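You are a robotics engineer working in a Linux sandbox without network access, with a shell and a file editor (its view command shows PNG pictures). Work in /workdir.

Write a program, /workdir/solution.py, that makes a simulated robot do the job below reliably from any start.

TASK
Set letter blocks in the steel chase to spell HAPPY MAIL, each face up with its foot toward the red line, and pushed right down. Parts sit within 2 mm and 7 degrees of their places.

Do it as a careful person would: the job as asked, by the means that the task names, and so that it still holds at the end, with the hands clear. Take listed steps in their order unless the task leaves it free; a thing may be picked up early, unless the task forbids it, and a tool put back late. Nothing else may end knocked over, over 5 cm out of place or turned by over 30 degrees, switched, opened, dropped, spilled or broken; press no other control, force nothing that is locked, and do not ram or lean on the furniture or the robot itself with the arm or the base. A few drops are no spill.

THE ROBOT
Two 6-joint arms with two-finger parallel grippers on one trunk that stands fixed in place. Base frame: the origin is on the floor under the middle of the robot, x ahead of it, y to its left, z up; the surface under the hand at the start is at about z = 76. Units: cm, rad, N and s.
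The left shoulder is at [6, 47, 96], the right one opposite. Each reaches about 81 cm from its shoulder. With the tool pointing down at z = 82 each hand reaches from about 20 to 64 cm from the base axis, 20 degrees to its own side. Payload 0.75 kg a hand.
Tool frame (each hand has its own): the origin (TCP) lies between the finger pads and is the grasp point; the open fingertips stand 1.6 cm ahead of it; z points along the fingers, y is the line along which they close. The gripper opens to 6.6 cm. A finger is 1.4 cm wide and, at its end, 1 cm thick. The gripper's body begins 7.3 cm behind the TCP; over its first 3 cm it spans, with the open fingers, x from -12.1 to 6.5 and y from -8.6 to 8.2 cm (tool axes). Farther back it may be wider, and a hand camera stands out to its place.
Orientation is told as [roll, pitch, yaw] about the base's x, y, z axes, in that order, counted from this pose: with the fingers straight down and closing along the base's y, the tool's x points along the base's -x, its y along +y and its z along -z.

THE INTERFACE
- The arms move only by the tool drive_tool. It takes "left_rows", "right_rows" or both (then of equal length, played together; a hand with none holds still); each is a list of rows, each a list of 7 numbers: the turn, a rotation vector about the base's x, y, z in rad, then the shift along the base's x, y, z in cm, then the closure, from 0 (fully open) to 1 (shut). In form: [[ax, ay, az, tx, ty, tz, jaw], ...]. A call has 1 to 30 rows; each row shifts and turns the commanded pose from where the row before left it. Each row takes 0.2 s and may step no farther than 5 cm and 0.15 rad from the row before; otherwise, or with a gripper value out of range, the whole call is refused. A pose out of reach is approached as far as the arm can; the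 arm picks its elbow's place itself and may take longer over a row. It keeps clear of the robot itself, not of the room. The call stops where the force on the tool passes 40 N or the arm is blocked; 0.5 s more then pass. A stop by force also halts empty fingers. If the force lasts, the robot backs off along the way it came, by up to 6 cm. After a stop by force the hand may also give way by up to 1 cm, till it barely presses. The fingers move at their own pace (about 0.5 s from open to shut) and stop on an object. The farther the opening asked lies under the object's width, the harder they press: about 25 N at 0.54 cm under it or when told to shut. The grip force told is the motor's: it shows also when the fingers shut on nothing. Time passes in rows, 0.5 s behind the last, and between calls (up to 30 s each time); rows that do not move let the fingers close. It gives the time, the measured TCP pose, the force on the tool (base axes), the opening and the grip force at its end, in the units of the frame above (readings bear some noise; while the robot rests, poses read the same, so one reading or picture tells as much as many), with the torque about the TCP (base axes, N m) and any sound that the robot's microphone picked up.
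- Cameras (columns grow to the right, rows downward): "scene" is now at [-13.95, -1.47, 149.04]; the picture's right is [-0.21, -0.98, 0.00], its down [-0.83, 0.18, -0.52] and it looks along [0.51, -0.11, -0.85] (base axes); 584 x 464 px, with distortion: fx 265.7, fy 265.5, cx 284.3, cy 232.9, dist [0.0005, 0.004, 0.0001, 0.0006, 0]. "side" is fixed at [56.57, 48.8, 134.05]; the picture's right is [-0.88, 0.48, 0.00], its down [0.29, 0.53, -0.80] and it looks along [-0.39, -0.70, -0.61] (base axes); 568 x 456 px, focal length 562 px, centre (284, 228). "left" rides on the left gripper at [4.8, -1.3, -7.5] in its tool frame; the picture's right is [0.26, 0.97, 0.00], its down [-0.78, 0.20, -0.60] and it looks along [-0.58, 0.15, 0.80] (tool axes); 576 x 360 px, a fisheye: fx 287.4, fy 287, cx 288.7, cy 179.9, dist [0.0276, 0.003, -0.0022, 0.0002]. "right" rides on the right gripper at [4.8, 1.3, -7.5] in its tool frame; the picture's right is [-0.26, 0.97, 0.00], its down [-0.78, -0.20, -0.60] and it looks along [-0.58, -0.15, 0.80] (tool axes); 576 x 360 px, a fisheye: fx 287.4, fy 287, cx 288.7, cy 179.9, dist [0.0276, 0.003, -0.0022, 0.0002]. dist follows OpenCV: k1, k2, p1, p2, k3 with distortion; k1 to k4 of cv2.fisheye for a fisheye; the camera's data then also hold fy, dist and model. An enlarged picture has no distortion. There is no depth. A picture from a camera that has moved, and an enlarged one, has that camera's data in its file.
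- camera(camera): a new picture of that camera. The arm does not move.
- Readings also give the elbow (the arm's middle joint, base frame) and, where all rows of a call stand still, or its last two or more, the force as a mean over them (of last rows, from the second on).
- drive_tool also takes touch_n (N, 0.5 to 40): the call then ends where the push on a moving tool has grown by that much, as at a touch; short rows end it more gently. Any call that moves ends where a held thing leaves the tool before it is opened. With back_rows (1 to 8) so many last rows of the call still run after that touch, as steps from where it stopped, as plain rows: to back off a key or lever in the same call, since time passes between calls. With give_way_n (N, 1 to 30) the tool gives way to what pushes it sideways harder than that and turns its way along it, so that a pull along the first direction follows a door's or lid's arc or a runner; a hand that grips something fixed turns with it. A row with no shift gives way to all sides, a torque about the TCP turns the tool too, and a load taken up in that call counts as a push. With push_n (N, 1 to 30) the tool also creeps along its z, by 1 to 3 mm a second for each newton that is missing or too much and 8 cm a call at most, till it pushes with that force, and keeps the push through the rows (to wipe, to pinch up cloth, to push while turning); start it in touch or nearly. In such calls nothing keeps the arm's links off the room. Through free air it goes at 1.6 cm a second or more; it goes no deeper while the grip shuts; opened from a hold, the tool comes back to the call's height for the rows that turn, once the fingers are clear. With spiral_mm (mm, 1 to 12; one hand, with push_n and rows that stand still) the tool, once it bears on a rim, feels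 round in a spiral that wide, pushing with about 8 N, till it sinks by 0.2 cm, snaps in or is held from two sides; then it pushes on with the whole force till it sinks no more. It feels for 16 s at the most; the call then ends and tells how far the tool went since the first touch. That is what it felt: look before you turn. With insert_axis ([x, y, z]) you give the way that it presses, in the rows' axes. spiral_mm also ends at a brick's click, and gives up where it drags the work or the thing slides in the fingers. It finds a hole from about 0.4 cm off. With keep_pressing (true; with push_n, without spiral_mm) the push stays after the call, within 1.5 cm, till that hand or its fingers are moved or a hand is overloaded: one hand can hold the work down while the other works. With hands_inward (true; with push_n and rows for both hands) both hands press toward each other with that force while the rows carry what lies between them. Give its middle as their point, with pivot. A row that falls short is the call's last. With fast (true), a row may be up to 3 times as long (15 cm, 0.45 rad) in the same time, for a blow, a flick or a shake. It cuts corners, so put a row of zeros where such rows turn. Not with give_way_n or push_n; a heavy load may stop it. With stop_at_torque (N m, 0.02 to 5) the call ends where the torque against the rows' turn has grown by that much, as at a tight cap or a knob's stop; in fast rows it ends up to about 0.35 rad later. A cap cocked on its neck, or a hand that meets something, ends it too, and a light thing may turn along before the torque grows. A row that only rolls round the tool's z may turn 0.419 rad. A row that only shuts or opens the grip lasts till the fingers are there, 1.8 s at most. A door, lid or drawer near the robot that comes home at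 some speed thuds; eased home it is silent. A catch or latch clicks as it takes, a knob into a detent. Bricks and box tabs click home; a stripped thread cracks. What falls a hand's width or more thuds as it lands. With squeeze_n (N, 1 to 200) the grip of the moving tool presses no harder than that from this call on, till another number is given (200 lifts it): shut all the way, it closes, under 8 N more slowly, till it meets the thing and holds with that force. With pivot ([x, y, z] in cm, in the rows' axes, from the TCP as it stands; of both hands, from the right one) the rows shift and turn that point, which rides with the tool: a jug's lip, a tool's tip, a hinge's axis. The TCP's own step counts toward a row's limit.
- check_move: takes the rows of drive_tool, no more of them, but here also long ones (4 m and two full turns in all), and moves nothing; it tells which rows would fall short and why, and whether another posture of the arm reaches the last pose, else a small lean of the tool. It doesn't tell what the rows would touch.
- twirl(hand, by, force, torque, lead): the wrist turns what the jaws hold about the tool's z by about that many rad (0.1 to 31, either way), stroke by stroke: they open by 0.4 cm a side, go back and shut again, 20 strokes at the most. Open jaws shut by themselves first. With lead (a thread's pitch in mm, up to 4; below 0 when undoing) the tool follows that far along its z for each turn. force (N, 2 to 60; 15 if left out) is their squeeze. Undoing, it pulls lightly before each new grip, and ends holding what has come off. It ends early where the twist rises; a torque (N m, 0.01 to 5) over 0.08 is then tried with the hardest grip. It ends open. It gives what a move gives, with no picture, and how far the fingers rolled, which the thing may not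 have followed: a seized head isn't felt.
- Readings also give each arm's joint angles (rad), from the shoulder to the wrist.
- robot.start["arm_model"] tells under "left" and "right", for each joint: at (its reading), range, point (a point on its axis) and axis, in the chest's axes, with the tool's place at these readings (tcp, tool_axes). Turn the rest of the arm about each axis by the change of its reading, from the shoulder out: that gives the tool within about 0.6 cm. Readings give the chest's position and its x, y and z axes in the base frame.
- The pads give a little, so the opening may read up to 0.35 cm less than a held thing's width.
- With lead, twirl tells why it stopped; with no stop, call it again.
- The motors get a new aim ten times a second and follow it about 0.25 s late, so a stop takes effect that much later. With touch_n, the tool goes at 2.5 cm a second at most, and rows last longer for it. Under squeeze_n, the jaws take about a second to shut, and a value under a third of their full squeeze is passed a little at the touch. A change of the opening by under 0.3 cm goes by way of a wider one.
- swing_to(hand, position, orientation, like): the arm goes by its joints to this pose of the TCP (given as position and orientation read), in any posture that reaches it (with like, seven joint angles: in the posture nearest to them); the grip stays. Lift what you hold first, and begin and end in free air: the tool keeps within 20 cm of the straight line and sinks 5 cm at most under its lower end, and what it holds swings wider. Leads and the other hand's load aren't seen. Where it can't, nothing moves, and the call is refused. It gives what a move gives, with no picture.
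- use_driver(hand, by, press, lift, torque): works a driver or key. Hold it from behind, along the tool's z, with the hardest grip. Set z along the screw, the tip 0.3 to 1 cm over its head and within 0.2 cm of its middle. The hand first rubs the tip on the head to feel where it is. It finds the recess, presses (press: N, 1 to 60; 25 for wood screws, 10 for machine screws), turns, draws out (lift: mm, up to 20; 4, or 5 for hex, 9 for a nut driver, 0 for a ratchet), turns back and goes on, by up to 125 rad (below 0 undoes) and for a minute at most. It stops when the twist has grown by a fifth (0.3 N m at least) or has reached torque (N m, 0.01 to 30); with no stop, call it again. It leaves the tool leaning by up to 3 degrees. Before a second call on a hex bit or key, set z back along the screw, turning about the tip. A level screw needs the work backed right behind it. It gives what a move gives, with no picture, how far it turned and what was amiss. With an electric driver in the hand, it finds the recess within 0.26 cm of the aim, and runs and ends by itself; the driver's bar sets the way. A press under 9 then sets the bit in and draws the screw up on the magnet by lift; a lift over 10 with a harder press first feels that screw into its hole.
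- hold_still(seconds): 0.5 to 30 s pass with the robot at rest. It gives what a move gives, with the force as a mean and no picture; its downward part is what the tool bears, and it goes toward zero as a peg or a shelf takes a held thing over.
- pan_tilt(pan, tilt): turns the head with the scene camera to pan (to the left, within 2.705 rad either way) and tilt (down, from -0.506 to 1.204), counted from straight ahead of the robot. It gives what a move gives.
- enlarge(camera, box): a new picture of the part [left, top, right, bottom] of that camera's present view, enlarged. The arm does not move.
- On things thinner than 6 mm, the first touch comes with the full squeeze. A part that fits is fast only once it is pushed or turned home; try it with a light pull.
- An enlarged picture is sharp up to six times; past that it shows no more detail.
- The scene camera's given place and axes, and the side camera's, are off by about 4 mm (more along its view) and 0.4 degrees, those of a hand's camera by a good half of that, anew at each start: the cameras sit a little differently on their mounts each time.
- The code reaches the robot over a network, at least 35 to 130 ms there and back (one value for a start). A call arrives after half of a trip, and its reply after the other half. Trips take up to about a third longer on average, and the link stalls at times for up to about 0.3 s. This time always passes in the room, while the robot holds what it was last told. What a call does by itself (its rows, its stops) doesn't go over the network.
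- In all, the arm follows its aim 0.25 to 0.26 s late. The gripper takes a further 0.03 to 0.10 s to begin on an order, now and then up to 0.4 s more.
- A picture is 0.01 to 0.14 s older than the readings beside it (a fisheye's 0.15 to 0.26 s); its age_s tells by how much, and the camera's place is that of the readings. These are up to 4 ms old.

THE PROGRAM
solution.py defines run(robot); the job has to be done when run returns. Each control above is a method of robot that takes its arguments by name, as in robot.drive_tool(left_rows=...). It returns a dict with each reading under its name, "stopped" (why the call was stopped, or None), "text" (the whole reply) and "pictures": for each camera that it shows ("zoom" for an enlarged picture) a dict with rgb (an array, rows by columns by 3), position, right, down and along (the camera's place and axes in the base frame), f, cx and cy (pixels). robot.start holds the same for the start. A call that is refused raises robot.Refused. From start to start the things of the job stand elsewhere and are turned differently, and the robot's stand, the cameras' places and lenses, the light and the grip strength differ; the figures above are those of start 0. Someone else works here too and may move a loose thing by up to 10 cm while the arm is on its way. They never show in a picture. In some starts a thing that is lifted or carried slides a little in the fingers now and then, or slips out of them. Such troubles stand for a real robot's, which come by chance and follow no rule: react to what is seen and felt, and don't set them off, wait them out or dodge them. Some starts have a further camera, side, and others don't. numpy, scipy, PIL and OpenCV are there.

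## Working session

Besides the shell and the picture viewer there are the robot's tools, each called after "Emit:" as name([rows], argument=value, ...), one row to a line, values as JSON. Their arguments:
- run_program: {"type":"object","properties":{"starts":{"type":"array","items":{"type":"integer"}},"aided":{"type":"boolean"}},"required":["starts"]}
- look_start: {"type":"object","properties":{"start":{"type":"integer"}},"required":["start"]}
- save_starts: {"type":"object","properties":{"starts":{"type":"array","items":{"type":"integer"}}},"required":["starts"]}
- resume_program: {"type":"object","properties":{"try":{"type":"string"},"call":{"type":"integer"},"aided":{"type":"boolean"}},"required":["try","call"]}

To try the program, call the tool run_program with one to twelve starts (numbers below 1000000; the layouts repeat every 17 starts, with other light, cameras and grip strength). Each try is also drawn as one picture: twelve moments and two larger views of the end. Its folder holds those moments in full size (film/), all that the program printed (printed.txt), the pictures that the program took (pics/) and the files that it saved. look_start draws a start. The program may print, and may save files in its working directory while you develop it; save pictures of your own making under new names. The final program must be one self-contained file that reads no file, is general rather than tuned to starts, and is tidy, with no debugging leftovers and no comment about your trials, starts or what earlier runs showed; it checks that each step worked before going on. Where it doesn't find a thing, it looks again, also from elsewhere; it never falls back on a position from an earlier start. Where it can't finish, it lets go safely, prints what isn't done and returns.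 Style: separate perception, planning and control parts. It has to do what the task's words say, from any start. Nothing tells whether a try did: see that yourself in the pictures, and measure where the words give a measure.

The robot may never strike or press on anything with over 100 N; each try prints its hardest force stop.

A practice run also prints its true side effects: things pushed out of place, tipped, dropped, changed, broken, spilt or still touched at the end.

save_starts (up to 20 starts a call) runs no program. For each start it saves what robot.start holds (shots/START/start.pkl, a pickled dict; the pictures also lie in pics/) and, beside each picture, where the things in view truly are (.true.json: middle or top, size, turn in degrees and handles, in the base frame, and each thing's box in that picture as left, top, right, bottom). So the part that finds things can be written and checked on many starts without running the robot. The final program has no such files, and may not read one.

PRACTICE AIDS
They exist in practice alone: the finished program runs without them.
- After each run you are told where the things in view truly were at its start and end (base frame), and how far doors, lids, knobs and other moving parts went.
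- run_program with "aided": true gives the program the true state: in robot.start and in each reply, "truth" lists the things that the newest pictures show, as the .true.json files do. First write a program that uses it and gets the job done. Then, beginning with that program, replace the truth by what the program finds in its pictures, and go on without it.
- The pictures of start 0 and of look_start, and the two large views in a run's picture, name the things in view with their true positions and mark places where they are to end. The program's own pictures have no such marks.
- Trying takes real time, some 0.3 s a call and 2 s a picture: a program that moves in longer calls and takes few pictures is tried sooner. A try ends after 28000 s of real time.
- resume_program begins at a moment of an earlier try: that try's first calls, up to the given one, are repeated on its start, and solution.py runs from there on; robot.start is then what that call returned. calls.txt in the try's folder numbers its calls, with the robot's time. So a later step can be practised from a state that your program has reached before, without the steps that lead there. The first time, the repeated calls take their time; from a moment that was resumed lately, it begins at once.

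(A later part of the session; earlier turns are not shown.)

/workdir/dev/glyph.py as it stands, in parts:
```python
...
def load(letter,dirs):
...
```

View /workdir/runs/012_start0/film.png

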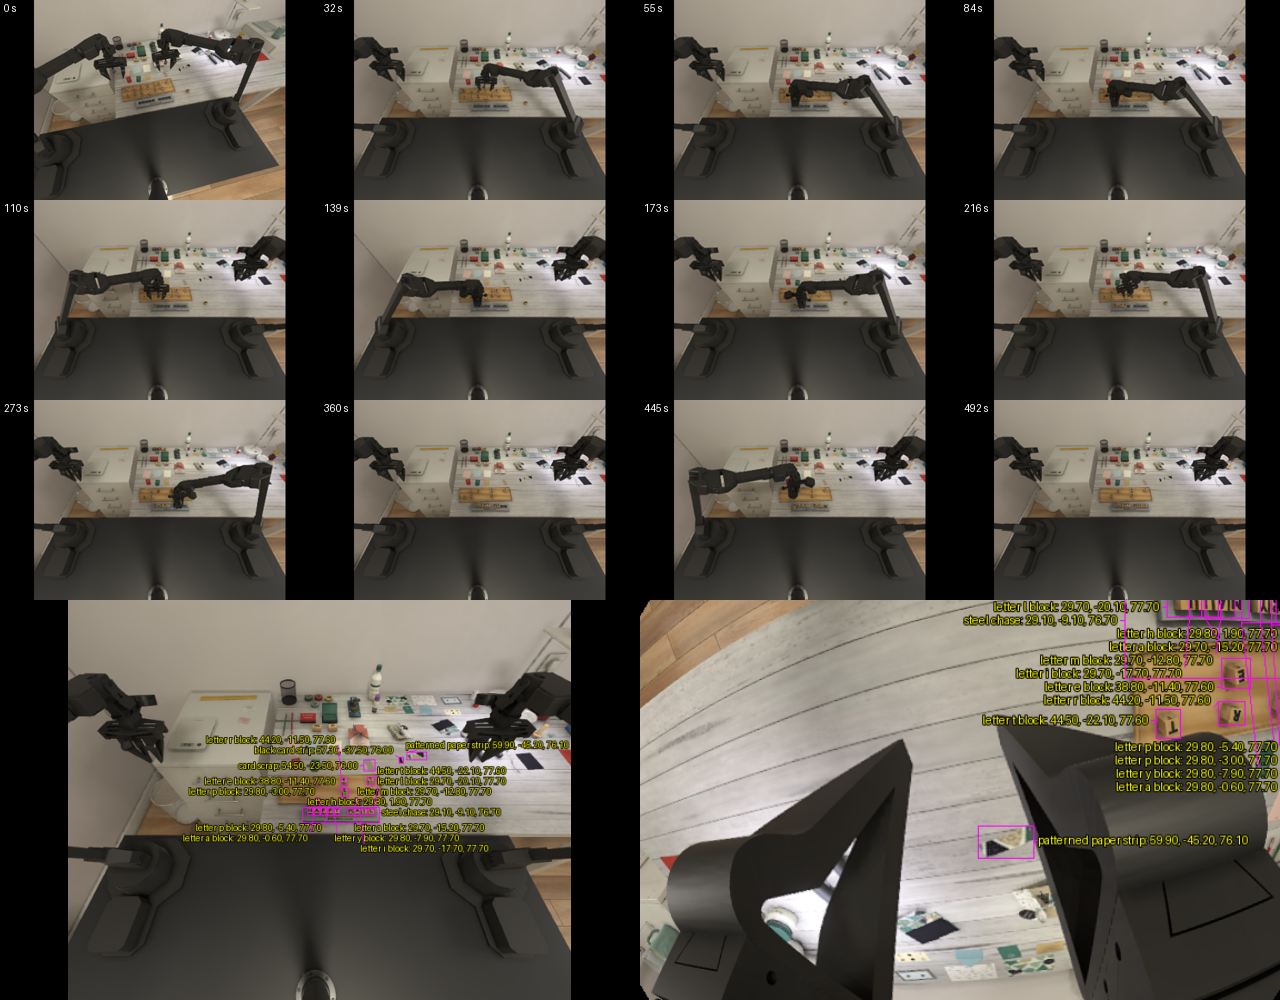

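```bash
cd /workdir; ls runs/012_start0 runs/012_start0/film; cat runs/012_start0/diag.txt | cut -c1-190 | head -150
```

```text
runs/012_start0:
calls.txt
diag.txt
film
film.png
log.pkl
pics
printed.txt
solution.py

runs/012_start0/film:
00_0s.png
01_32s.png
02_55s.png
03_84s.png
04_110s.png
05_139s.png
06_173s.png
07_216s.png
08_273s.png
09_360s.png
10_445s.png
11_492s.png
[7] SURVEY chase [29.3 -9.7 77.4] placed {} loose YITOLMPAEAHSPR
[7]    fit Finge match 0.93 sup 0.99 d [ 1.61 -2.87  0.54  0.   -0.   -0.  ] sd [3. 3. 3. 0. 0. 0.]
[8]   opening 6.6 6.59
[9]     go r [ 29.3 -13.7  88.4] off mm [-0.9 -0.7 -0.4] deg [-0.   -0.    0.23] 
[10]    fit Chase match 0.97 sup 1.00 d [-13.87  -1.58   1.15  -1.56   1.31  -1.25] sd [11.81 11.39  9.77  2.24  1.96  2.37]
[11]     go r [ 29.3 -13.7  85.4] off mm [0.02 0.33 0.8 ] deg [ 0.11 -0.11 -0.19] 
[12]    fit Chase match 0.98 sup 1.00 d [ 1.27 -1.55 -0.71  0.65 -0.07  0.29] sd [1.31 1.46 1.31 1.73 0.73 0.4 ]
[13]     go r [ 29.3 -13.7  84.4] off mm [0.15 0.09 0.23] deg [-0.22 -0.24  0.08] 
[14]    fit Chase match 0.94 sup 0.92 d [ 0.19 -1.91  0.23  0.24  0.15  0.61] sd [1.14 1.19 1.18 1.64 0.67 0.37]
[14] CALIB right [-0.23 -0.52  0.5  -0.85  1.05 -0.69 -0.05  0.1   0.33 -0.22 -0.14 -0.05 -0.07 -0.01  0.11 -0.05  0.35]
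[15]     go r [41.83 -6.56 83.29] off mm [-1.29 -0.21 -2.97] deg [ 0.05  0.44 -0.03] 
[16]   opening 6.6 6.59
[17]    fit H match 0.98 sup 1.00 d [-0.49 -2.15  1.24 -0.72  0.16 -0.17] sd [3.34 2.55 3.29 1.39 1.26 2.34]
[17]   block moved [-0.06 -0.71  0.    0.    0.   -0.13]
[17]   foot as believed False
[17] TRANSFER H right Grip(quarter=0, lean=np.float64(0.0), depth=1.05, opening=3.0) 0 0.1 [44.15 -6.73 78.7 ]
[18]     go r [41.57 -6.45 83.2 ] off mm [-0.8  -0.71 -0.5 ] deg [-0.21  0.24 -0.06] 
[19]     go r [44.13 -7.08 83.2 ] off mm [-0.86 -0.29 -1.79] deg [-0.2   0.09  0.01] 
[20]     go r [44.13 -7.08 82.49] off mm [-0.57 -0.06 -1.9 ] deg [0.03 0.02 0.08] 
[21]   opening 3.0 3.01
[22]    fit H match 0.99 sup 1.00 d [ 0.72  0.31  0.05  0.19 -0.45 -0.06] sd [2.48 2.2  1.62 1.34 1.25 2.34]
[22]   block moved [ 0.25  0.13  0.    0.    0.   -0.05]
[23]     go r [44.14 -7.11 80.89] off mm [-0.35 -1.34 -1.94] deg [-0.32  0.29  0.14] 
[24]     go r [44.14 -7.11 80.89] off mm [-0.54 -0.44 -2.62] deg [-0.1   0.18 -0.06] 
[25]     go r [44.14 -7.11 80.89] off mm [-0.14 -0.14 -0.33] deg [-0. -0. -0.] 
[25]   settled 0.19 mm trim [-0.1  -0.06 -1.93  0.89  0.37 -1.14 -0.33 -1.14 -0.35 -0.66  0.36  0.93]
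[26]     go r [44.14 -7.11 79.29] off mm [ 0.36 -0.38 -1.51] deg [-0.15  0.28  0.16] CONTACT
[27]   opening 0 1.87
[28]     go r [44.17 -7.18 83.5 ] off mm [-0.42 -0.24 -0.61] deg [-0.02 -0.01 -0.06] 
[29]     go r [29.9   0.97 83.5 ] off mm [ 0.06  0.47 -1.44] deg [ 0.09 -0.17 -0.21] 
[30]     go r [29.9   0.97 82.29] off mm [-0.65 -0.31 -1.02] deg [ 0.1  -0.05 -0.19] 
[31]    fit H match 0.92 sup 0.95 d [-1.61 -0.1   2.93  0.48  0.34  0.09] sd [2.57 0.61 2.   1.43 6.88 1.43]
[31]   hold change [-1.61 -0.1   2.93  0.48  0.34  0.09]
[31]    fit Chase match 0.89 sup 0.87 d [ 1.29 -0.38 -1.02  0.38 -0.06 -0.5 ] sd [1.41 2.19 1.71 1.56 0.67 0.46]
[32]     go r [29.91  0.82 80.7 ] off mm [-2.03 -2.2  -4.86] deg [-0.43  0.31  0.  ] 
[33]     go r [29.91  0.82 80.7 ] off mm [-0.23  0.   -0.46] deg [-0.   -0.01 -0.13] 
[33]   settled 0.23 mm trim [-0.38  0.08 -2.83  1.14  1.69 -1.64 -0.45 -1.56 -1.79 -0.86  1.61  0.29]
[34]    fit H match 0.92 sup 0.95 d [-0.09  0.03  0.18 -0.04 -0.12 -0.05] sd [2.57 0.61 2.   1.43 6.88 1.43]
[34]   hold change [-0.09  0.03  0.18 -0.04 -0.12 -0.05]
[34]    fit Chase match 0.78 sup 0.89 d [-0.54  0.71  2.45  0.17 -0.29  0.01] sd [0.54 0.7  1.26 1.54 0.58 0.24]
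[35]     go r [29.91  0.81 80.49] off mm [-0.59 -0.28 -1.09] deg [-0.06  0.06 -0.  ] 
[36]     go r [29.91  0.81 80.48] off mm [0.11 0.63 1.29] deg [ 0.06 -0.06 -0.  ] 
[37]     go r [29.91  0.81 80.48] off mm [ 0.21  0.23 -0.51] deg [ 0.06 -0.11  0.12] 
[37]   settled 0.31 mm trim [-0.51  0.08 -2.72  1.14  2.05 -1.64 -0.45 -1.65 -1.87 -0.86  1.52  0.29]
[38]     go r [29.91  0.81 78.33] off mm [-0.54  1.75 11.15] deg [ 0.32  0.06 -0.19] CONTACT
[39]     go r [29.91  0.81 81.48] off mm [ 0.11 -0.08 -0.06] deg [ 0.08 -0.   -0.22] 
[40]    fit H match 0.87 sup 0.96 d [ 1.91  0.05  2.92 -0.23  4.17  0.04] sd [2.57 0.61 2.   1.43 6.88 1.43]
[40]   hold change [ 1.91  0.05  2.92 -0.23  4.17  0.04]
[40]    fit Chase match 0.82 sup 0.92 d [ 0.29 -0.39  0.5  -1.05  0.14 -0.13] sd [0.43 0.57 1.16 1.52 0.55 0.21]
[41]     go r [29.9   1.   80.41] off mm [-0.26 -0.63  0.98] deg [ 0.15 -0.07 -0.39] 
[41]   settled 0.68 mm trim [-0.45  0.2  -3.71  1.01  2.05 -1.64 -0.42 -0.93 -1.87 -0.86  2.47 -0.43]
[42]    fit H match 0.87 sup 0.96 d [-0.04 -0.    0.07 -0.   -0.08 -0.03] sd [2.57 0.61 2.   1.43 6.88 1.43]
[42]   hold change [-0.04 -0.    0.07 -0.   -0.08 -0.03]
[42]    fit Chase match 0.82 sup 0.97 d [-0.4   0.7   0.62  0.11 -0.39  0.1 ] sd [0.55 0.68 1.22 1.52 0.55 0.23]
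[43]     go r [29.9   0.99 80.21] off mm [0.28 0.48 0.61] deg [-0.   -0.11  0.12] 
[44]     go r [29.9   0.99 80.27] off mm [0.28 0.58 0.1 ] deg [-0. -0. -0.] 
[45]     go r [29.9   0.99 80.28] off mm [0.28 0.58 0.2 ] deg [-0. -0. -0.] 
[46]     go r [29.9   0.99 80.21] off mm [0.28 0.58 1.02] deg [-0. -0. -0.] 
[47]     go r [29.9   0.99 80.21] off mm [-0.02  0.48  1.21] deg [ 0. -0.  0.] 
[48]     go r [29.9   0.99 80.21] off mm [-1.02 -0.82 -1.69] deg [0.   0.12 0.  ] 
[49]     go r [29.9   0.99 80.21] off mm [-0.22 -0.32 -1.18] deg [-0.11 -0.   -0.06] 
[50]     go r [29.9   0.99 80.21] off mm [0.28 0.78 0.62] deg [ 0.11 -0.12  0.  ] 
[50]   settled 0.83 mm trim [-0.5  -0.54 -3.04  1.01  0.98 -1.64 -0.42 -1.22 -0.05 -0.86  2.57 -0.43]
[51]     go r [29.9   0.99 78.06] off mm [ 2.43  2.5  16.26] deg [ 0.97 -0.34 -0.16] CONTACT
[52]     go r [29.9   0.99 81.21] off mm [ 0.69  0.38 -0.18] deg [ 0.16 -0.17  0.08] 
[53]    fit H match 0.87 sup 0.95 d [ 0.1  -0.06  0.09  0.47 -0.21 -0.05] sd [2.57 0.61 2.   1.43 6.88 1.43]
[53]   hold change [ 0.1  -0.06  0.09  0.47 -0.21 -0.05]
[53]    fit Chase match 0.88 sup 0.79 d [ 0.94 -0.75  0.2  -0.4   0.28 -0.1 ] sd [0.38 0.51 1.14 1.51 0.53 0.19]
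[54]     go r [29.91  1.   80.4 ] off mm [ 1.12 -0.32 -1.49] deg [-0.04 -0.15  0.17] 
[55]     go r [29.91  1.   80.4 ] off mm [ 0.13 -1.43 -0.67] deg [-0.4   0.29 -0.03] 
[56]     go r [29.91  1.   80.33] off mm [-0.07 -0.43  0.19] deg [ 0.12 -0.   -0.12] 
[56]   settled 0.43 mm trim [-0.38 -0.86 -3.92  1.01  1.37 -1.29 -0.09 -1.1  -0.07 -0.5   2.96 -0.43]
[57]    fit H match 0.87 sup 0.94 d [ 0.01 -0.01 -0.02 -0.07  0.   -0.02] sd [2.57 0.61 2.   1.43 6.88 1.43]
[57]   hold change [ 0.01 -0.01 -0.02 -0.07  0.   -0.02]
[57]    fit Chase match 0.82 sup 0.93 d [-0.05 -0.21 -2.41  1.42  0.28 -0.14] sd [0.42 0.55 1.13 1.5  0.53 0.2 ]
[58]     go r [29.91  1.   80.2 ] off mm [0.93 2.21 0.06] deg [ 0.4  -0.18  0.02] 
[59]     go r [29.91  1.   80.2 ] off mm [-0.87 -0.72 -0.59] deg [-0.23  0.18 -0.  ] 
[60]     go r [29.91  1.   80.14] off mm [-0.36 -0.51  0.31] deg [-0.11  0.   -0.  ] 
[61]     go r [29.91  1.   80.18] off mm [-0.16 -0.21 -0.5 ] deg [-0.06 -0.   -0.  ] 
[61]   settled 0.26 mm trim [-0.44 -0.96 -3.54  1.01  1.41 -1.29 -0.09 -1.39 -0.16 -0.5   2.85 -0.43]
[62]     go r [29.91  1.   78.05] off mm [-0.6   1.26 11.38] deg [ 0.08 -0.08 -0.14] CONTACT
[63]     go r [29.91  1.   81.2 ] off mm [ 1.06  0.44 -0.16] deg [ 0.02 -0.03 -0.29] 
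[64]    fit H match 0.88 sup 0.94 d [-0.1   0.04  0.17 -0.01 -0.15  0.02] sd [2.57 0.61 2.   1.43 6.88 1.43]
[64]   hold change [-0.1   0.04  0.17 -0.01 -0.15  0.02]
[64]    fit Chase match 0.89 sup 0.85 d [-0.06 -0.09  0.73 -1.23  0.2  -0.12] sd [0.4  0.53 1.13 1.5  0.52 0.19]
[65]     go r [29.91  0.99 80.38] off mm [ 0.71 -0.15 -1.43] deg [-0.14  0.06  0.31] 
[66]     go r [29.91  0.99 80.38] off mm [-0.57 -1.67 -0.01] deg [-0.4   0.34 -0.14] 
[67]     go r [29.91  0.99 80.38] off mm [ 0.21 -0.46  0.57] deg [-0.02  0.17  0.19] 
[67]   settled 0.50 mm trim [-0.27 -1.3  -2.82  0.74  0.84 -1.01  0.25 -1.99  0.42 -0.42  1.86  0.24]
[68]    fit H match 0.88 sup 0.96 d [ 0.08 -0.02 -0.13 -0.08  0.13 -0.03] sd [2.57 0.61 2.   1.43 6.88 1.43]
[68]   hold change [ 0.08 -0.02 -0.13 -0.08  0.13 -0.03]
[68]    fit Chase match 0.82 sup 0.85 d [-0.16  0.33  0.78 -0.01 -0.33  0.18] sd [0.37 0.5  1.1  1.49 0.52 0.19]
[69]     go r [29.91  1.   80.19] off mm [0.71 1.04 0.12] deg [ 0.23 -0.    0.  ] 
[70]     go r [29.91  1.   80.2 ] off mm [ 0.81  0.54 -0.19] deg [-0.12 -0.11  0.01] 
[71]     go r [29.91  1.   80.19] off mm [-0.48  0.43  0.21] deg [-0.11 -0.   -0.  ] 
[72]     go r [29.91  1.   80.21] off mm [-0.98 -0.49 -0.11] deg [0.11 0.   0.01] 
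[73]     go r [29.91  1.   80.2 ] off mm [-0.58  0.13  1.6 ] deg [-0. -0. -0.] 
[74]     go r [29.91  1.   80.19] off mm [0.21 1.43 0.51] deg [ 0.29 -0.06  0.01] 
[75]     go r [29.91  1.   80.24] off mm [ 0.1  -0.39 -1.79] deg [-0.11  0.12 -0.  ] 
[76]     go r [29.91  1.   80.19] off mm [-0.48  1.54  3.31] deg [-0.   -0.01 -0.01] 
[76]   settled 1.61 mm trim [-0.44 -1.93 -1.6   0.74  0.21 -1.01 -0.05 -1.95  1.05 -0.42  0.8   0.24]
[77]     go r [29.91  1.   78.04] off mm [-0.61  0.89 10.65] deg [ 0.29 -0.04 -0.23] CONTACT
[78]     go r [29.85  1.09 79.11] off mm [-0.1  -0.1   0.29] deg [ 0.11 -0.12  0.01] CONTACT
[79]   opening 3.0 3.0
[80]     go r [29.76  1.09 81.66] off mm [0.8  0.31 0.36] deg [-0.18  0.1  -0.11] 
[81]    fit H match 0.96 sup 0.99 d [ 0.22  0.13  1.23 -0.82 -0.56 -0.48] sd [0.54 0.54 3.1  1.67 1.64 1.17]
[81]   block moved [ 0.07  0.04  1.16 -0.38 -0.27 -0.46]
[82]     go r [29.83  1.13 94.  ] off mm [0.47 0.3  0.6 ] deg [ 0.09 -0.09  0.06] 
[83]    fit Finge match 0.94 sup 1.00 d [-1.61 -0.43  1.61  0.   -0.   -0.  ] sd [3. 3. 3. 0. 0. 0.]
[84]   opening 6.6 6.59
[85]     go l [29.3  0.  88.4] off mm [ 0.9  0.6 -0.8] deg [-0.    0.29  0.34] 
[86]    fit Chase match 0.97 sup 1.00 d [ 3.39  2.76  0.52  0.62 -1.22  1.4 ] sd [11.77 13.37 13.3   2.29  2.07  2.23]
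[87]     go l [29.3  0.  85.4] off mm [-1.61  0.88 -1.87] deg [ 0.31  0.28 -0.29] 
[88]    fit Chase match 0.95 sup 1.00 d [-1.31 -4.29 -1.13  1.01  0.3  -0.89] sd [1.33 1.63 1.71 1.77 0.73 0.41]
[89]     go l [29.3  0.  84.4] off mm [0.79 0.45 1.23] deg [-0.1  -0.22 -0.09] 
[90]    fit Chase match 0.95 sup 0.99 d [-0.2  -0.52  1.04 -0.21 -0.33 -0.19] sd [1.13 1.31 1.58 1.67 0.7  0.37]
[90] CALIB left [ 0.2  -0.   -0.5  -0.66  1.92  1.24  0.    0.02  0.51 -0.36 -0.05 -0.06  0.03  0.01 -0.07 -0.03 -0.25]
[90] TRANSFER A left Grip(quarter=2, lean=np.float64(0.0), depth=1.05, opening=3.0) 1 0.0 [44.52 10.32 78.7 ]
[91]     go l [44.82 10.49 83.2 ] off mm [-0.45 -0.91 -1.81] deg [ 0.08  0.09 -0.06] 
[92]     go l [44.82 10.49 82.49] off mm [-0.81  0.96 -0.64] deg [-0.02  0.03 -0.05] 
[93]   opening 3.0 3.0
[94]    fit A match 0.96 sup 0.99 d [-1.36  0.04  0.48  0.27  0.74 -0.52] sd [2.48 3.3  1.45 1.26 1.37 2.34]
[94]   block moved [-0.54  0.01  0.01  0.    0.   -0.49]
[95]     go l [44.87 10.52 80.89] off mm [ 0.93 -0.27  0.25] deg [-0.06 -0.18 -0.15] 
[96]     go l [44.87 10.52 80.92] off mm [ 0.43  0.93 -1.  ] deg [ 0.08 -0.02  0.06] 
[97]     go l [44.87 10.52 80.82] off mm [0.53 0.43 0.11] deg [ 0.1   0.06 -0.  ] 
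[97]   settled 0.69 mm trim [-0.67  0.38  1.1   0.82  1.11  0.22  0.12 -0.92 -1.67 -0.52 -0.13 -0.96]
[98]     go l [44.87 10.52 79.29] off mm [-1.    0.3  -0.41] deg [ 0.17  0.22 -0.12] CONTACT
[99]   opening 0 1.9
[100]     go l [44.77 10.57 83.5 ] off mm [-0.41  0.45 -0.59] deg [ 0.04 -0.08  0.1 ] 
[101]     go l [29.9  -0.78 83.5 ] off mm [ 0.51  0.51 -0.59] deg [ 0.2   0.   -0.09] 
[102]     go l [29.9  -0.78 82.29] off mm [ 0.66 -0.53  0.02] deg [ 0.21  0.05 -0.02] 
[103]    fit A match 0.96 sup 0.87 d [-0.55 -0.24  1.29  0.19  0.    0.5 ] sd [2.57 0.61 2.   1.43 6.88 1.43]
[103]   hold change [-0.55 -0.24  1.29  0.19  0.    0.5 ]
[103]    fit Chase match 0.76 sup 0.86 d [ 0.32  0.81 -0.55  1.62  0.26  0.41] sd [1.28 1.53 1.63 1.59 0.67 0.45]
[104]     go l [29.93 -0.83 80.86] off mm [0.22 0.36 0.42] deg [0.15 0.08 0.11] 
[104]   settled 0.42 mm trim [-0.89  0.59  0.72  0.71 -0.21  0.01  0.12 -1.91 -0.63 -0.52 -0.02 -0.96]
[105]    fit A match 0.97 sup 0.87 d [-0.   -0.    0.   -0.02  0.04 -0.01] sd [2.57 0.61 2.   1.43 6.88 1.43]
[105]   hold change [-0.   -0.    0.   -0.02  0.04 -0.01]
[105]    fit Chase match 0.74 sup 0.87 d [-0.02  0.21 -0.27  0.97  0.09  0.03] sd [0.48 0.61 1.12 1.56 0.58 0.22]
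[106]     go l [29.93 -0.83 80.66] off mm [ 0.04  0.24 -0.87] deg [ 0.12 -0.    0.  ] 
[106]   settled 0.24 mm trim [-0.88  0.59  0.72  0.71 -0.27  0.01  0.12 -2.15 -0.63 -0.52 -0.02 -0.96]
[107]     go l [29.93 -0.83 78.51] off mm [-0.67 -0.56  8.2 ] deg [ 0.07 -0.04  0.37] CONTACT
[108]     go l [29.86 -0.89 79.33] off mm [-0.1  0.2  0.3] deg [0.06 0.   0.06] CONTACT
[109]   opening 3.0 3.02
[110]     go l [29.93 -0.86 81.89] off mm [-0.01 -0.66  0.4 ] deg [-0.07  0.02  0.  ] 
[111]    fit A match 0.97 sup 0.87 d [ 0.34  0.4   3.54  0.06 -1.12  0.46] sd [0.52 0.52 3.1  1.71 1.65 1.17]
[111]   block moved [ 0.11  0.13  3.33  0.03 -0.54  0.44]
[111] TRANSFER P right Grip(quarter=2, lean=np.float64(0.0), depth=1.05, opening=3.0) 2 0.0 [ 44.   -16.12  78.7 ]
[112]     go l [29.91 -0.91 94.  ] off mm [ 0.51 -0.37  0.09] deg [-0.14 -0.1  -0.02] 
```

```bash
cd /workdir && python3 - <<'E'
import pickle,json,glob
s,c=pickle.load(open('runs/012_start0/log.pkl','rb'))
print(s.keys())
for t in s['truth'][:3]: print(t)
for i,(n,k,r) in enumerate(c):
    if 'truth' in r and i in (80,110,383,382,381,380,379):
        for t in r['truth']:
            if 'block' in str(t.get('name','')) and t.get('middle',[99])[0]<31 or 'chase' in str(t): print(i,t)
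E
cat start0/pics/000_scene.json | head -40; ls start0/pics shots/0/pics
```

```text
dict_keys(['stopped', 'text', 'time_s', 'left_position', 'left_orientation', 'left_force', 'left_moment', 'left_opening', 'left_gripper_force', 'left_joint angles', 'left_elbow', 'right_position', 'right_orientation', 'right_force', 'right_moment', 'right_opening', 'right_gripper_force', 'right_joint angles', 'right_elbow', 'chest position', 'chest axes', 'head pan, tilt', 'truth', 'pictures', 'arm_model'])
{'name': 'letter h block', 'centre': [44.0, -6.0, 77.6], 'size': [2.0, 2.0, 2.3], 'yaw': -94.0, 'tilt': 0, 'foot_top_z': [76.4, 78.7]}
{'name': 'letter a block', 'centre': [39.0, -17.0, 77.6], 'size': [2.0, 2.0, 2.3], 'yaw': 175.0, 'tilt': 0, 'foot_top_z': [76.4, 78.7]}
{'name': 'letter p block', 'centre': [38.5, -0.6, 77.6], 'size': [2.0, 2.0, 2.3], 'yaw': -1.0, 'tilt': 0, 'foot_top_z': [76.4, 78.7]}
80 {'name': 'steel chase', 'centre': [29.2, -9.0, 76.7], 'size': [27.5, 5.8, 1.4], 'yaw': -90.0, 'tilt': 0, 'foot_top_z': [76.0, 77.4]}
110 {'name': 'steel chase', 'centre': [29.2, -9.0, 76.7], 'size': [27.5, 5.8, 1.4], 'yaw': -90.0, 'tilt': 0, 'foot_top_z': [76.0, 77.4]}
379 {'name': 'steel chase', 'centre': [29.1, -9.1, 76.7], 'size': [27.5, 5.8, 1.4], 'yaw': -90.0, 'tilt': 0, 'foot_top_z': [76.0, 77.4]}
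380 {'name': 'steel chase', 'centre': [29.1, -9.1, 76.7], 'size': [27.5, 5.8, 1.4], 'yaw': -90.0, 'tilt': 0, 'foot_top_z': [76.0, 77.4]}
381 {'name': 'steel chase', 'centre': [29.1, -9.1, 76.7], 'size': [27.5, 5.8, 1.4], 'yaw': -90.0, 'tilt': 0, 'foot_top_z': [76.0, 77.4]}
382 {'name': 'steel chase', 'centre': [29.1, -9.1, 76.7], 'size': [27.5, 5.8, 1.4], 'yaw': -90.0, 'tilt': 0, 'foot_top_z': [76.0, 77.4]}
383 {'name': 'steel chase', 'centre': [29.1, -9.1, 76.7], 'size': [27.5, 5.8, 1.4], 'yaw': -90.0, 'tilt': 0, 'foot_top_z': [76.0, 77.4]}
{"position": [-13.95, -1.47, 149.04], "right": [-0.2127, -0.9771, 0.0], "down": [-0.8321, 0.1811, -0.5242], "along": [0.5122, -0.1115, -0.8516], "f": 265.7, "cx": 284.3, "cy": 232.9, "fy": 265.5, "dist": [0.0005, 0.004, 0.0001, 0.0006, 0], "model": "radial", "age_s": 0.027}shots/0/pics:
000_left.json
000_left.png
000_left.true.json
000_right.json
000_right.png
000_right.true.json
000_scene.json
000_scene.png
000_scene.true.json
000_side.json
000_side.png
000_side.true.json

start0/pics:
000_left.json
000_left.png
000_right.json
000_right.png
000_scene.json
000_scene.png
000_side.json
000_side.png
```

```bash
cd /workdir && sed -n 150,420p runs/012_start0/diag.txt | grep -v "    go .*\] $" | cut -c1-170
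```

```text
[116]   opening 3.0 3.0
[117]    fit P match 0.98 sup 0.94 d [-0.46 -1.44 -0.17  0.25 -0.12 -0.71] sd [2.08 2.01 1.31 1.24 1.22 2.33]
[117]   block moved [-0.29 -0.82 -0.    0.    0.   -0.68]
[118]   settled 0.68 mm trim [-0.51 -2.56 -0.78  0.74  1.18 -0.75 -0.29 -1.3   0.06 -0.39 -0.14  0.91]
[119]     go r [ 43.91 -15.74  79.29] off mm [-0.34  0.31  0.1 ] deg [-0.09  0.14  0.03] CONTACT
[120]   opening 0 1.89
[124]    fit P match 0.97 sup 0.93 d [-1.11  0.02  1.28 -0.04 -0.65 -0.15] sd [2.57 0.61 2.   1.43 6.88 1.43]
[124]   hold change [-1.11  0.02  1.28 -0.04 -0.65 -0.15]
[124]    fit Chase match 0.86 sup 0.87 d [-1.28 -1.7  -0.31  0.81  0.4  -0.58] sd [1.18 1.29 1.31 1.51 0.62 0.41]
[125]   settled 0.12 mm trim [-0.49 -2.07 -1.5   0.74  0.1  -0.75 -0.36 -1.5   0.48 -0.4   0.86  1.45]
[126]    fit P match 0.97 sup 0.93 d [ 0.13 -0.03  0.22  0.09  0.23  0.03] sd [2.57 0.61 2.   1.43 6.88 1.43]
[126]   hold change [ 0.13 -0.03  0.22  0.09  0.23  0.03]
[126]    fit Chase match 0.77 sup 0.90 d [ 1.12 -0.53 -1.33  0.55  0.08  0.21] sd [0.51 0.56 0.88 1.5  0.56 0.22]
[127]   settled 0.31 mm trim [-0.49 -2.07 -1.5   0.74  0.07 -0.75 -0.36 -1.5   0.43 -0.4   0.86  1.45]
[128]     go r [29.9  -3.33 78.49] off mm [1.02 0.62 8.67] deg [ 0.37 -0.09  0.04] CONTACT
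[129]     go r [30.   -3.27 79.36] off mm [0.  0.1 0.3] deg [-0. -0. -0.] CONTACT
[130]   opening 3.0 3.01
[132]    fit P match 0.98 sup 0.95 d [ 0.05 -0.12  3.4   0.02 -0.33  0.21] sd [0.52 0.52 3.1  1.67 1.65 1.17]
[132]   block moved [ 0.02 -0.04  3.19  0.01 -0.16  0.2 ]
[132] TRANSFER P right Grip(quarter=2, lean=np.float64(0.12217304763960307), depth=1.05, opening=3.0) 3 0.2 [38.52 -1.28 78.7 ]
[136]   opening 3.0 3.01
[137]    fit P match 0.99 sup 0.97 d [-0.3  -0.91  0.27 -0.05  0.11 -1.28] sd [1.9  1.95 1.31 1.21 1.24 2.33]
[137]   block moved [-0.2  -0.54  0.01  0.    0.   -1.23]
[140]   settled 0.35 mm trim [-0.82 -1.71 -0.75  1.24  1.04 -1.63 -0.53 -2.13 -0.65  0.09  0.57  0.82]
[141]     go r [37.95 -1.32 79.3 ] off mm [0.4  1.06 1.39] deg [ 0.49 -0.31  0.09] CONTACT
[142]   opening 0 1.91
[146]    fit P match 0.98 sup 0.90 d [-0.56  0.07 -0.76 -0.71  0.01  0.11] sd [2.57 0.61 2.   1.43 6.88 1.43]
[146]   hold change [-0.56  0.07 -0.76 -0.71  0.01  0.11]
[146]    fit Chase match 0.90 sup 0.93 d [ 0.31 -0.79 -2.05  0.58 -0.07 -0.08] sd [1.15 1.19 1.22 1.5  0.61 0.4 ]
[147]   settled 0.46 mm trim [-0.82 -1.46 -0.21  1.3   0.42 -0.79 -0.54 -1.56 -1.04 -0.39  0.13  0.72]
[148]    fit P match 0.99 sup 0.88 d [ 0.03 -0.01  0.06 -0.04  0.05  0.01] sd [2.57 0.61 2.   1.43 6.88 1.43]
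[148]   hold change [ 0.03 -0.01  0.06 -0.04  0.05  0.01]
[148]    fit Chase match 0.84 sup 1.00 d [ 0.26 -0.52  0.77  0.94 -0.11 -0.01] sd [0.5  0.51 0.74 1.5  0.57 0.22]
[155]   settled 0.30 mm trim [-0.82 -1.67 -2.77  1.3   0.34 -0.79 -0.42  0.08 -0.94 -0.39  1.42  0.72]
[156]     go r [29.89 -5.53 78.72] off mm [1.33 1.44 9.31] deg [ 0.53 -0.19  0.32] CONTACT
[157]     go r [30.02 -5.39 79.65] off mm [-0.1 -0.1  0.4] deg [-0. -0. -0.] CONTACT
[158]   opening 3.0 3.02
[160]    fit P match 0.99 sup 0.95 d [-0.15  0.2   3.43  0.73  0.61  0.38] sd [0.55 0.55 3.1  1.67 1.65 1.17]
[160]   block moved [-0.04  0.06  3.21  0.34  0.29  0.36]
[160] TRANSFER Y right Grip(quarter=2, lean=np.float64(0.0), depth=1.05, opening=3.0) 4 0.0 [36.72 -7.32 78.7 ]
[164]   opening 3.0 3.02
[165]    fit Y match 0.98 sup 1.00 d [-0.58 -0.94 -0.35  1.52 -0.47 -0.75] sd [1.86 1.87 1.22 1.21 1.22 2.33]
[165]   block moved [-0.4  -0.65 -0.01  0.    0.   -0.72]
[169]   settled 0.20 mm trim [-0.53 -1.67 -0.65  1.09  0.   -0.88  0.46 -0.27 -0.94 -0.45  0.16  1.65]
[170]     go r [37.07 -7.14 79.29] off mm [ 1.   -0.11 -0.26] deg [0.   0.05 0.21] CONTACT
[171]   opening 0 1.89
[175]    fit Y match 0.97 sup 0.94 d [ 0.43 -0.03  1.8   0.01 -0.1   0.12] sd [2.57 0.61 2.   1.43 6.88 1.43]
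[175]   hold change [ 0.43 -0.03  1.8   0.01 -0.1   0.12]
[175]    fit Chase match 0.88 sup 0.93 d [ 0.62 -1.26 -2.15  0.55  0.01 -0.09] sd [1.15 1.13 1.15 1.49 0.6  0.39]
[177]   settled 0.93 mm trim [-0.28 -1.96 -0.91  1.35 -1.14 -0.69  0.62 -0.11  0.58 -0.43  0.1   1.7 ]
[178]    fit Y match 0.97 sup 0.94 d [-0.01  0.   -0.01 -0.02  0.01  0.14] sd [2.57 0.61 2.   1.43 6.88 1.43]
[178]   hold change [-0.01  0.   -0.01 -0.02  0.01  0.14]
[178]    fit Chase match 0.76 sup 1.00 d [ 0.1   0.63  1.75  0.76  0.04 -0.04] sd [0.52 0.52 0.67 1.49 0.56 0.23]
[178]   settled 0.22 mm trim [-0.28 -1.96 -0.91  1.35 -1.14 -0.69  0.62 -0.11  0.58 -0.43  0.1   1.7 ]
[179]     go r [29.9  -8.08 78.46] off mm [1.01 2.11 9.07] deg [ 0.61 -0.19  0.21] CONTACT
[180]     go r [30.01 -7.87 79.37] off mm [ 0.  -0.1  0.2] deg [-0.06  0.   -0.  ] CONTACT
[181]   opening 3.0 3.02
[183]    fit Y match 0.99 sup 1.00 d [-0.67 -0.09  3.05 -0.01  1.02  0.13] sd [0.54 0.54 3.1  1.67 1.65 1.17]
[183]   block moved [-0.2  -0.03  2.86 -0.    0.49  0.12]
[183] TRANSFER M right Grip(quarter=0, lean=np.float64(0.0), depth=1.05, opening=3.0) 6 0.0 [ 32.7  -36.53  78.3 ]
[188]   opening 3.0 3.02
[189]    fit M match 0.98 sup 0.99 d [-0.77  1.49  0.23 -0.09 -0.04  0.36] sd [2.01 2.66 1.61 1.24 1.21 2.33]
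[189]   block moved [-0.42  0.47  0.    0.    0.    0.36]
[198]   settled 0.35 mm trim [-0.13 -1.82  1.06  1.3  -2.3  -0.22  1.53  2.33  3.36 -0.66 -1.95  1.75]
[199]     go r [ 32.73 -36.84  78.89] off mm [ 0.22 -0.37  0.83] deg [-0.1  -0.15  0.12] CONTACT
[200]   opening 0 1.88
[204]    fit M match 0.92 sup 0.85 d [-1.47 -0.02 -0.03  0.15  0.16 -0.19] sd [2.57 0.61 2.   1.43 6.88 1.43]
[204]   hold change [-1.47 -0.02 -0.03  0.15  0.16 -0.19]
[204]    fit Chase match 0.88 sup 0.95 d [ 0.67  1.04  0.18  1.   -0.36 -0.02] sd [1.15 1.15 1.21 1.49 0.6  0.39]
[205]   settled 0.99 mm trim [-0.13 -1.23  1.45  1.52 -2.8  -0.22  2.39  2.23  3.42 -0.94 -2.66  2.02]
[206]    fit M match 0.91 sup 0.84 d [ 0.05 -0.02 -0.12  0.03  0.09  0.06] sd [2.57 0.61 2.   1.43 6.88 1.43]
[206]   hold change [ 0.05 -0.02 -0.12  0.03  0.09  0.06]
[206]    fit Chase match 0.86 sup 0.91 d [-0.52  0.63  0.03  0.43 -0.16 -0.04] sd [0.45 0.48 0.76 1.49 0.55 0.21]
[208]   settled 0.30 mm trim [-0.13 -1.23  1.41  1.52 -2.68 -0.22  2.48  2.09  3.42 -0.94 -2.66  2.02]
[209]     go r [ 29.91 -13.86  78.66] off mm [-0.02  1.33 10.52] deg [ 0.73 -0.35  0.18] CONTACT
[210]     go r [ 29.9  -13.73  79.71] off mm [-1.11  0.5  -5.96] deg [-0.17  0.23  0.01] CONTACT
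[211]   opening 3.0 2.99
[213]    fit M match 0.96 sup 0.93 d [ 0.65 -0.08  2.51  0.11  0.22 -0.16] sd [0.5  0.49 3.09 1.66 1.64 1.17]
[213]   block moved [ 0.24 -0.03  2.38  0.05  0.11 -0.16]
[213] TRANSFER A right Grip(quarter=2, lean=np.float64(0.0), depth=1.05, opening=3.0) 7 0.0 [ 39.04 -17.72  78.7 ]
[217]   opening 3.0 2.99
[218]    fit A match 0.97 sup 0.99 d [-0.48 -0.75 -0.58  1.78  0.92 -0.61] sd [1.9  1.89 1.23 1.21 1.22 2.33]
[218]   block moved [-0.26 -0.54 -0.02  0.    0.   -0.59]
[219]   settled 0.61 mm trim [ 0.54 -1.26  1.5   1.76 -3.31  0.5   2.61  2.67  3.48 -0.94 -2.69  3.43]
[220]     go r [ 39.42 -17.7   79.29] off mm [ 0.17 -1.26 -0.06] deg [-0.18  0.01 -0.06] CONTACT
[221]   opening 0 1.9
[225]    fit A match 0.96 sup 0.84 d [ 0.39  0.07  1.18 -0.14 -0.69  0.27] sd [2.57 0.61 2.   1.43 6.88 1.43]
[225]   hold change [ 0.39  0.07  1.18 -0.14 -0.69  0.27]
[225]    fit Chase match 0.84 sup 0.86 d [-0.12 -1.5  -1.7   0.11  0.07 -0.04] sd [1.15 1.21 1.31 1.49 0.6  0.39]
[226]   settled 0.87 mm trim [ 0.54 -0.66  1.71  1.76 -3.29  1.22  3.22  2.99  2.66 -0.9  -3.24  4.63]
[227]    fit A match 0.96 sup 0.84 d [ 0.1  -0.03  0.2   0.03  0.15  0.02] sd [2.57 0.61 2.   1.43 6.88 1.43]
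[227]   hold change [ 0.1  -0.03  0.2   0.03  0.15  0.02]
[227]    fit Chase match 0.78 sup 0.96 d [ 0.66  0.41  0.36  0.84 -0.23 -0.03] sd [0.51 0.56 0.89 1.48 0.56 0.22]
[231]   settled 0.20 mm trim [ 1.26 -0.66  0.82  1.76 -2.93  1.22  4.18  3.62  2.66 -0.9  -3.24  5.38]
[232]     go r [ 29.9  -15.43  78.51] off mm [0.87 1.73 8.99] deg [ 0.89 -0.49  0.25] CONTACT
[233]     go r [ 29.98 -15.26  79.4 ] off mm [0.11 0.1  0.2 ] deg [-0.   -0.12 -0.  ] CONTACT
[234]   opening 3.0 2.98
[236]    fit A match 0.97 sup 0.90 d [-0.53  0.05  3.92  0.12 -0.28  0.06] sd [0.55 0.55 3.1  1.66 1.65 1.17]
[236]   block moved [-0.16  0.01  3.68  0.06 -0.15  0.05]
[240]   opening 6.6 6.6
[241]    fit I match 0.98 sup 1.00 d [ 0.37 -0.86 -0.08 -0.32  0.25 -0.18] sd [2.21 1.95 1.4  1.28 1.23 2.33]
[241]   block moved [ 0.18 -0.49 -0.    0.    0.   -0.18]
[241]   foot as believed False
[241] TRANSFER I right Grip(quarter=2, lean=np.float64(-0.3839724354387525), depth=1.05, opening=3.0) 8 3.0 [43.77  4.18 78.7 ]
[246]   opening 3.0 2.98
[247]    fit I match 0.98 sup 1.00 d [-0.09 -0.93  0.28 -0.25 -0.51 -0.04] sd [2.01 1.96 1.4  1.21 1.21 2.33]
[247]   block moved [-0.04 -0.53  0.01  0.    0.   -0.05]
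[250]   settled 0.47 mm trim [ 1.02 -1.2   2.04  2.02 -3.54 -0.23  3.68  2.18  2.66 -0.31 -4.14  5.42]
[251]     go r [43.72  3.89 79.49] off mm [-0.62 -0.73 -5.36] deg [-0.39 -0.02  0.29] CONTACT
[252]   opening 0 1.91
[256]    fit I match 0.91 sup 1.00 d [-2.25 -0.13  7.41 -0.27  0.17  1.96] sd [2.57 0.61 2.   1.43 6.88 1.43]
[256]   hold change [-2.25 -0.13  7.41 -0.27  0.17  1.96]
[256]    fit Chase match 0.92 sup 0.88 d [-0.95 -2.71 -3.27  0.09  0.11  0.18] sd [1.47 1.47 1.57 1.49 0.62 0.41]
[258]   settled 0.44 mm trim [ 1.32 -2.51  2.18  1.51 -2.84  1.26  3.23  1.67  2.21 -0.52 -3.41  4.7 ]
[259]    fit I match 0.92 sup 1.00 d [ 0.06  0.02  0.04 -0.29 -0.02  0.64] sd [2.57 0.61 2.   1.43 6.88 1.43]
[259]   hold change [ 0.06  0.02  0.04 -0.29 -0.02  0.64]
[259]    fit Chase match 0.77 sup 0.98 d [ 0.14  1.95  3.5   1.16 -0.06 -0.14] sd [0.66 0.76 1.16 1.49 0.56 0.25]
[260]   settled 0.10 mm trim [ 1.32 -2.85  2.18  2.11 -2.88  1.26  3.17  1.67  2.4  -0.52 -3.41  4.5 ]
[261] STOP stopped in row 7 (right hand): the force on the tool passed its limit at 46 N (the readings are from after the stop); the commanded pose is now the measured on
left_position: [31.97, 45.03, 103.41]
left_orientation: [0.003, 0.021, 0.0]
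left_force: [2.4, -0.6, 1.5]
left_moment: [-0.08, 0.22, 0.0]
left_opening: 6.6
left_gripper_force: 0.0
left_jo
[267]     go r [43.72  3.89 79.49] off mm [-1.48 -0.62 -2.8 ] deg [-0.13  0.26  0.14] CONTACT
[268]   opening 3.0 2.99
[276] SURVEY chase [29.3 -9.4 77.4] placed {4: 'Y', 6: 'M', 7: 'A', 1: 'A', 2: 'P', 3: 'P'} loose ITLOESR
[276] TRANSFER I right Grip(quarter=2, lean=np.float64(-0.3839724354387525), depth=1.05, opening=3.0) 8 3.2 [43.44  4.32 78.7 ]
[279]   opening 3.0 2.99
[280]    fit I match 0.98 sup 1.00 d [ 0.09 -0.41 -0.24 -0.22 -0.38 -0.35] sd [2.22 2.17 1.33 1.21 1.2  2.33]
[280]   block moved [ 0.04 -0.18 -0.    0.    0.   -0.34]
[289]   settled 0.65 mm trim [ 1.11 -2.5   0.23  3.04 -1.    1.34  2.34 -1.02  0.96  0.03 -3.22  2.63]
[290]     go r [43.44  4.03 79.49] off mm [-0.58 -0.84 -3.67] deg [-0.41  0.24 -0.17] CONTACT
[291]   opening 0 1.9
[295]    fit I match 0.91 sup 1.00 d [-1.31 -0.03  4.95 -0.02  0.06  0.23] sd [2.57 0.61 2.   1.43 6.88 1.43]
[295]   hold change [-1.31 -0.03  4.95 -0.02  0.06  0.23]
[295]    fit Chase match 0.89 sup 0.86 d [ 4.23 -3.59 -3.36 -0.34 -0.24  0.09] sd [1.51 1.59 1.5  1.49 0.6  0.39]
[296]   settled 0.42 mm trim [ 1.49 -3.14  0.95  3.07 -0.83  2.98  2.13 -0.32  0.84 -0.24 -3.76  2.61]
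[297]    fit I match 0.93 sup 1.00 d [ 0.02 -0.01  0.   -0.04 -0.04  0.24] sd [2.57 0.61 2.   1.43 6.88 1.43]
[297]   hold change [ 0.02 -0.01  0.   -0.04 -0.04  0.24]
[297]    fit Chase match 0.80 sup 0.98 d [-0.16  2.05  3.45  0.64  0.5  -0.21] sd [0.6  0.71 1.13 1.48 0.56 0.24]
[299]   settled 0.19 mm trim [ 1.68 -3.3   1.37  3.21 -0.83  2.98  2.24 -0.6   0.81 -0.96 -4.03  2.61]
[300]     go r [ 29.82 -18.4   78.34] off mm [1.33 0.9  9.83] deg [ 0.89 -0.29  0.3 ] CONTACT
[301]     go r [ 29.95 -18.31  79.33] off mm [-0.01 -0.05  0.23] deg [ 0.25 -0.01  0.12] CONTACT
[302]   opening 3.0 2.98
[304]    fit I match 0.96 sup 1.00 d [-0.56  0.76  3.46  0.41  1.03  0.42] sd [0.57 0.57 3.1  1.66 1.65 1.17]
[304]   block moved [-0.16  0.21  3.23  0.2   0.49  0.41]
[304] TRANSFER L left Grip(quarter=0, lean=np.float64(0.0), depth=1.05, opening=3.0) None 3.5 [38.16  9.24 78.7 ]
[309]   opening 3.0 3.02
[310]    fit L match 0.99 sup 1.00 d [ 0.01  0.09  0.42  0.11 -0.14 -0.81] sd [2.25 2.36 1.4  1.27 1.23 2.33]
[310]   block moved [-0.01  0.02  0.01  0.    0.   -0.78]
```

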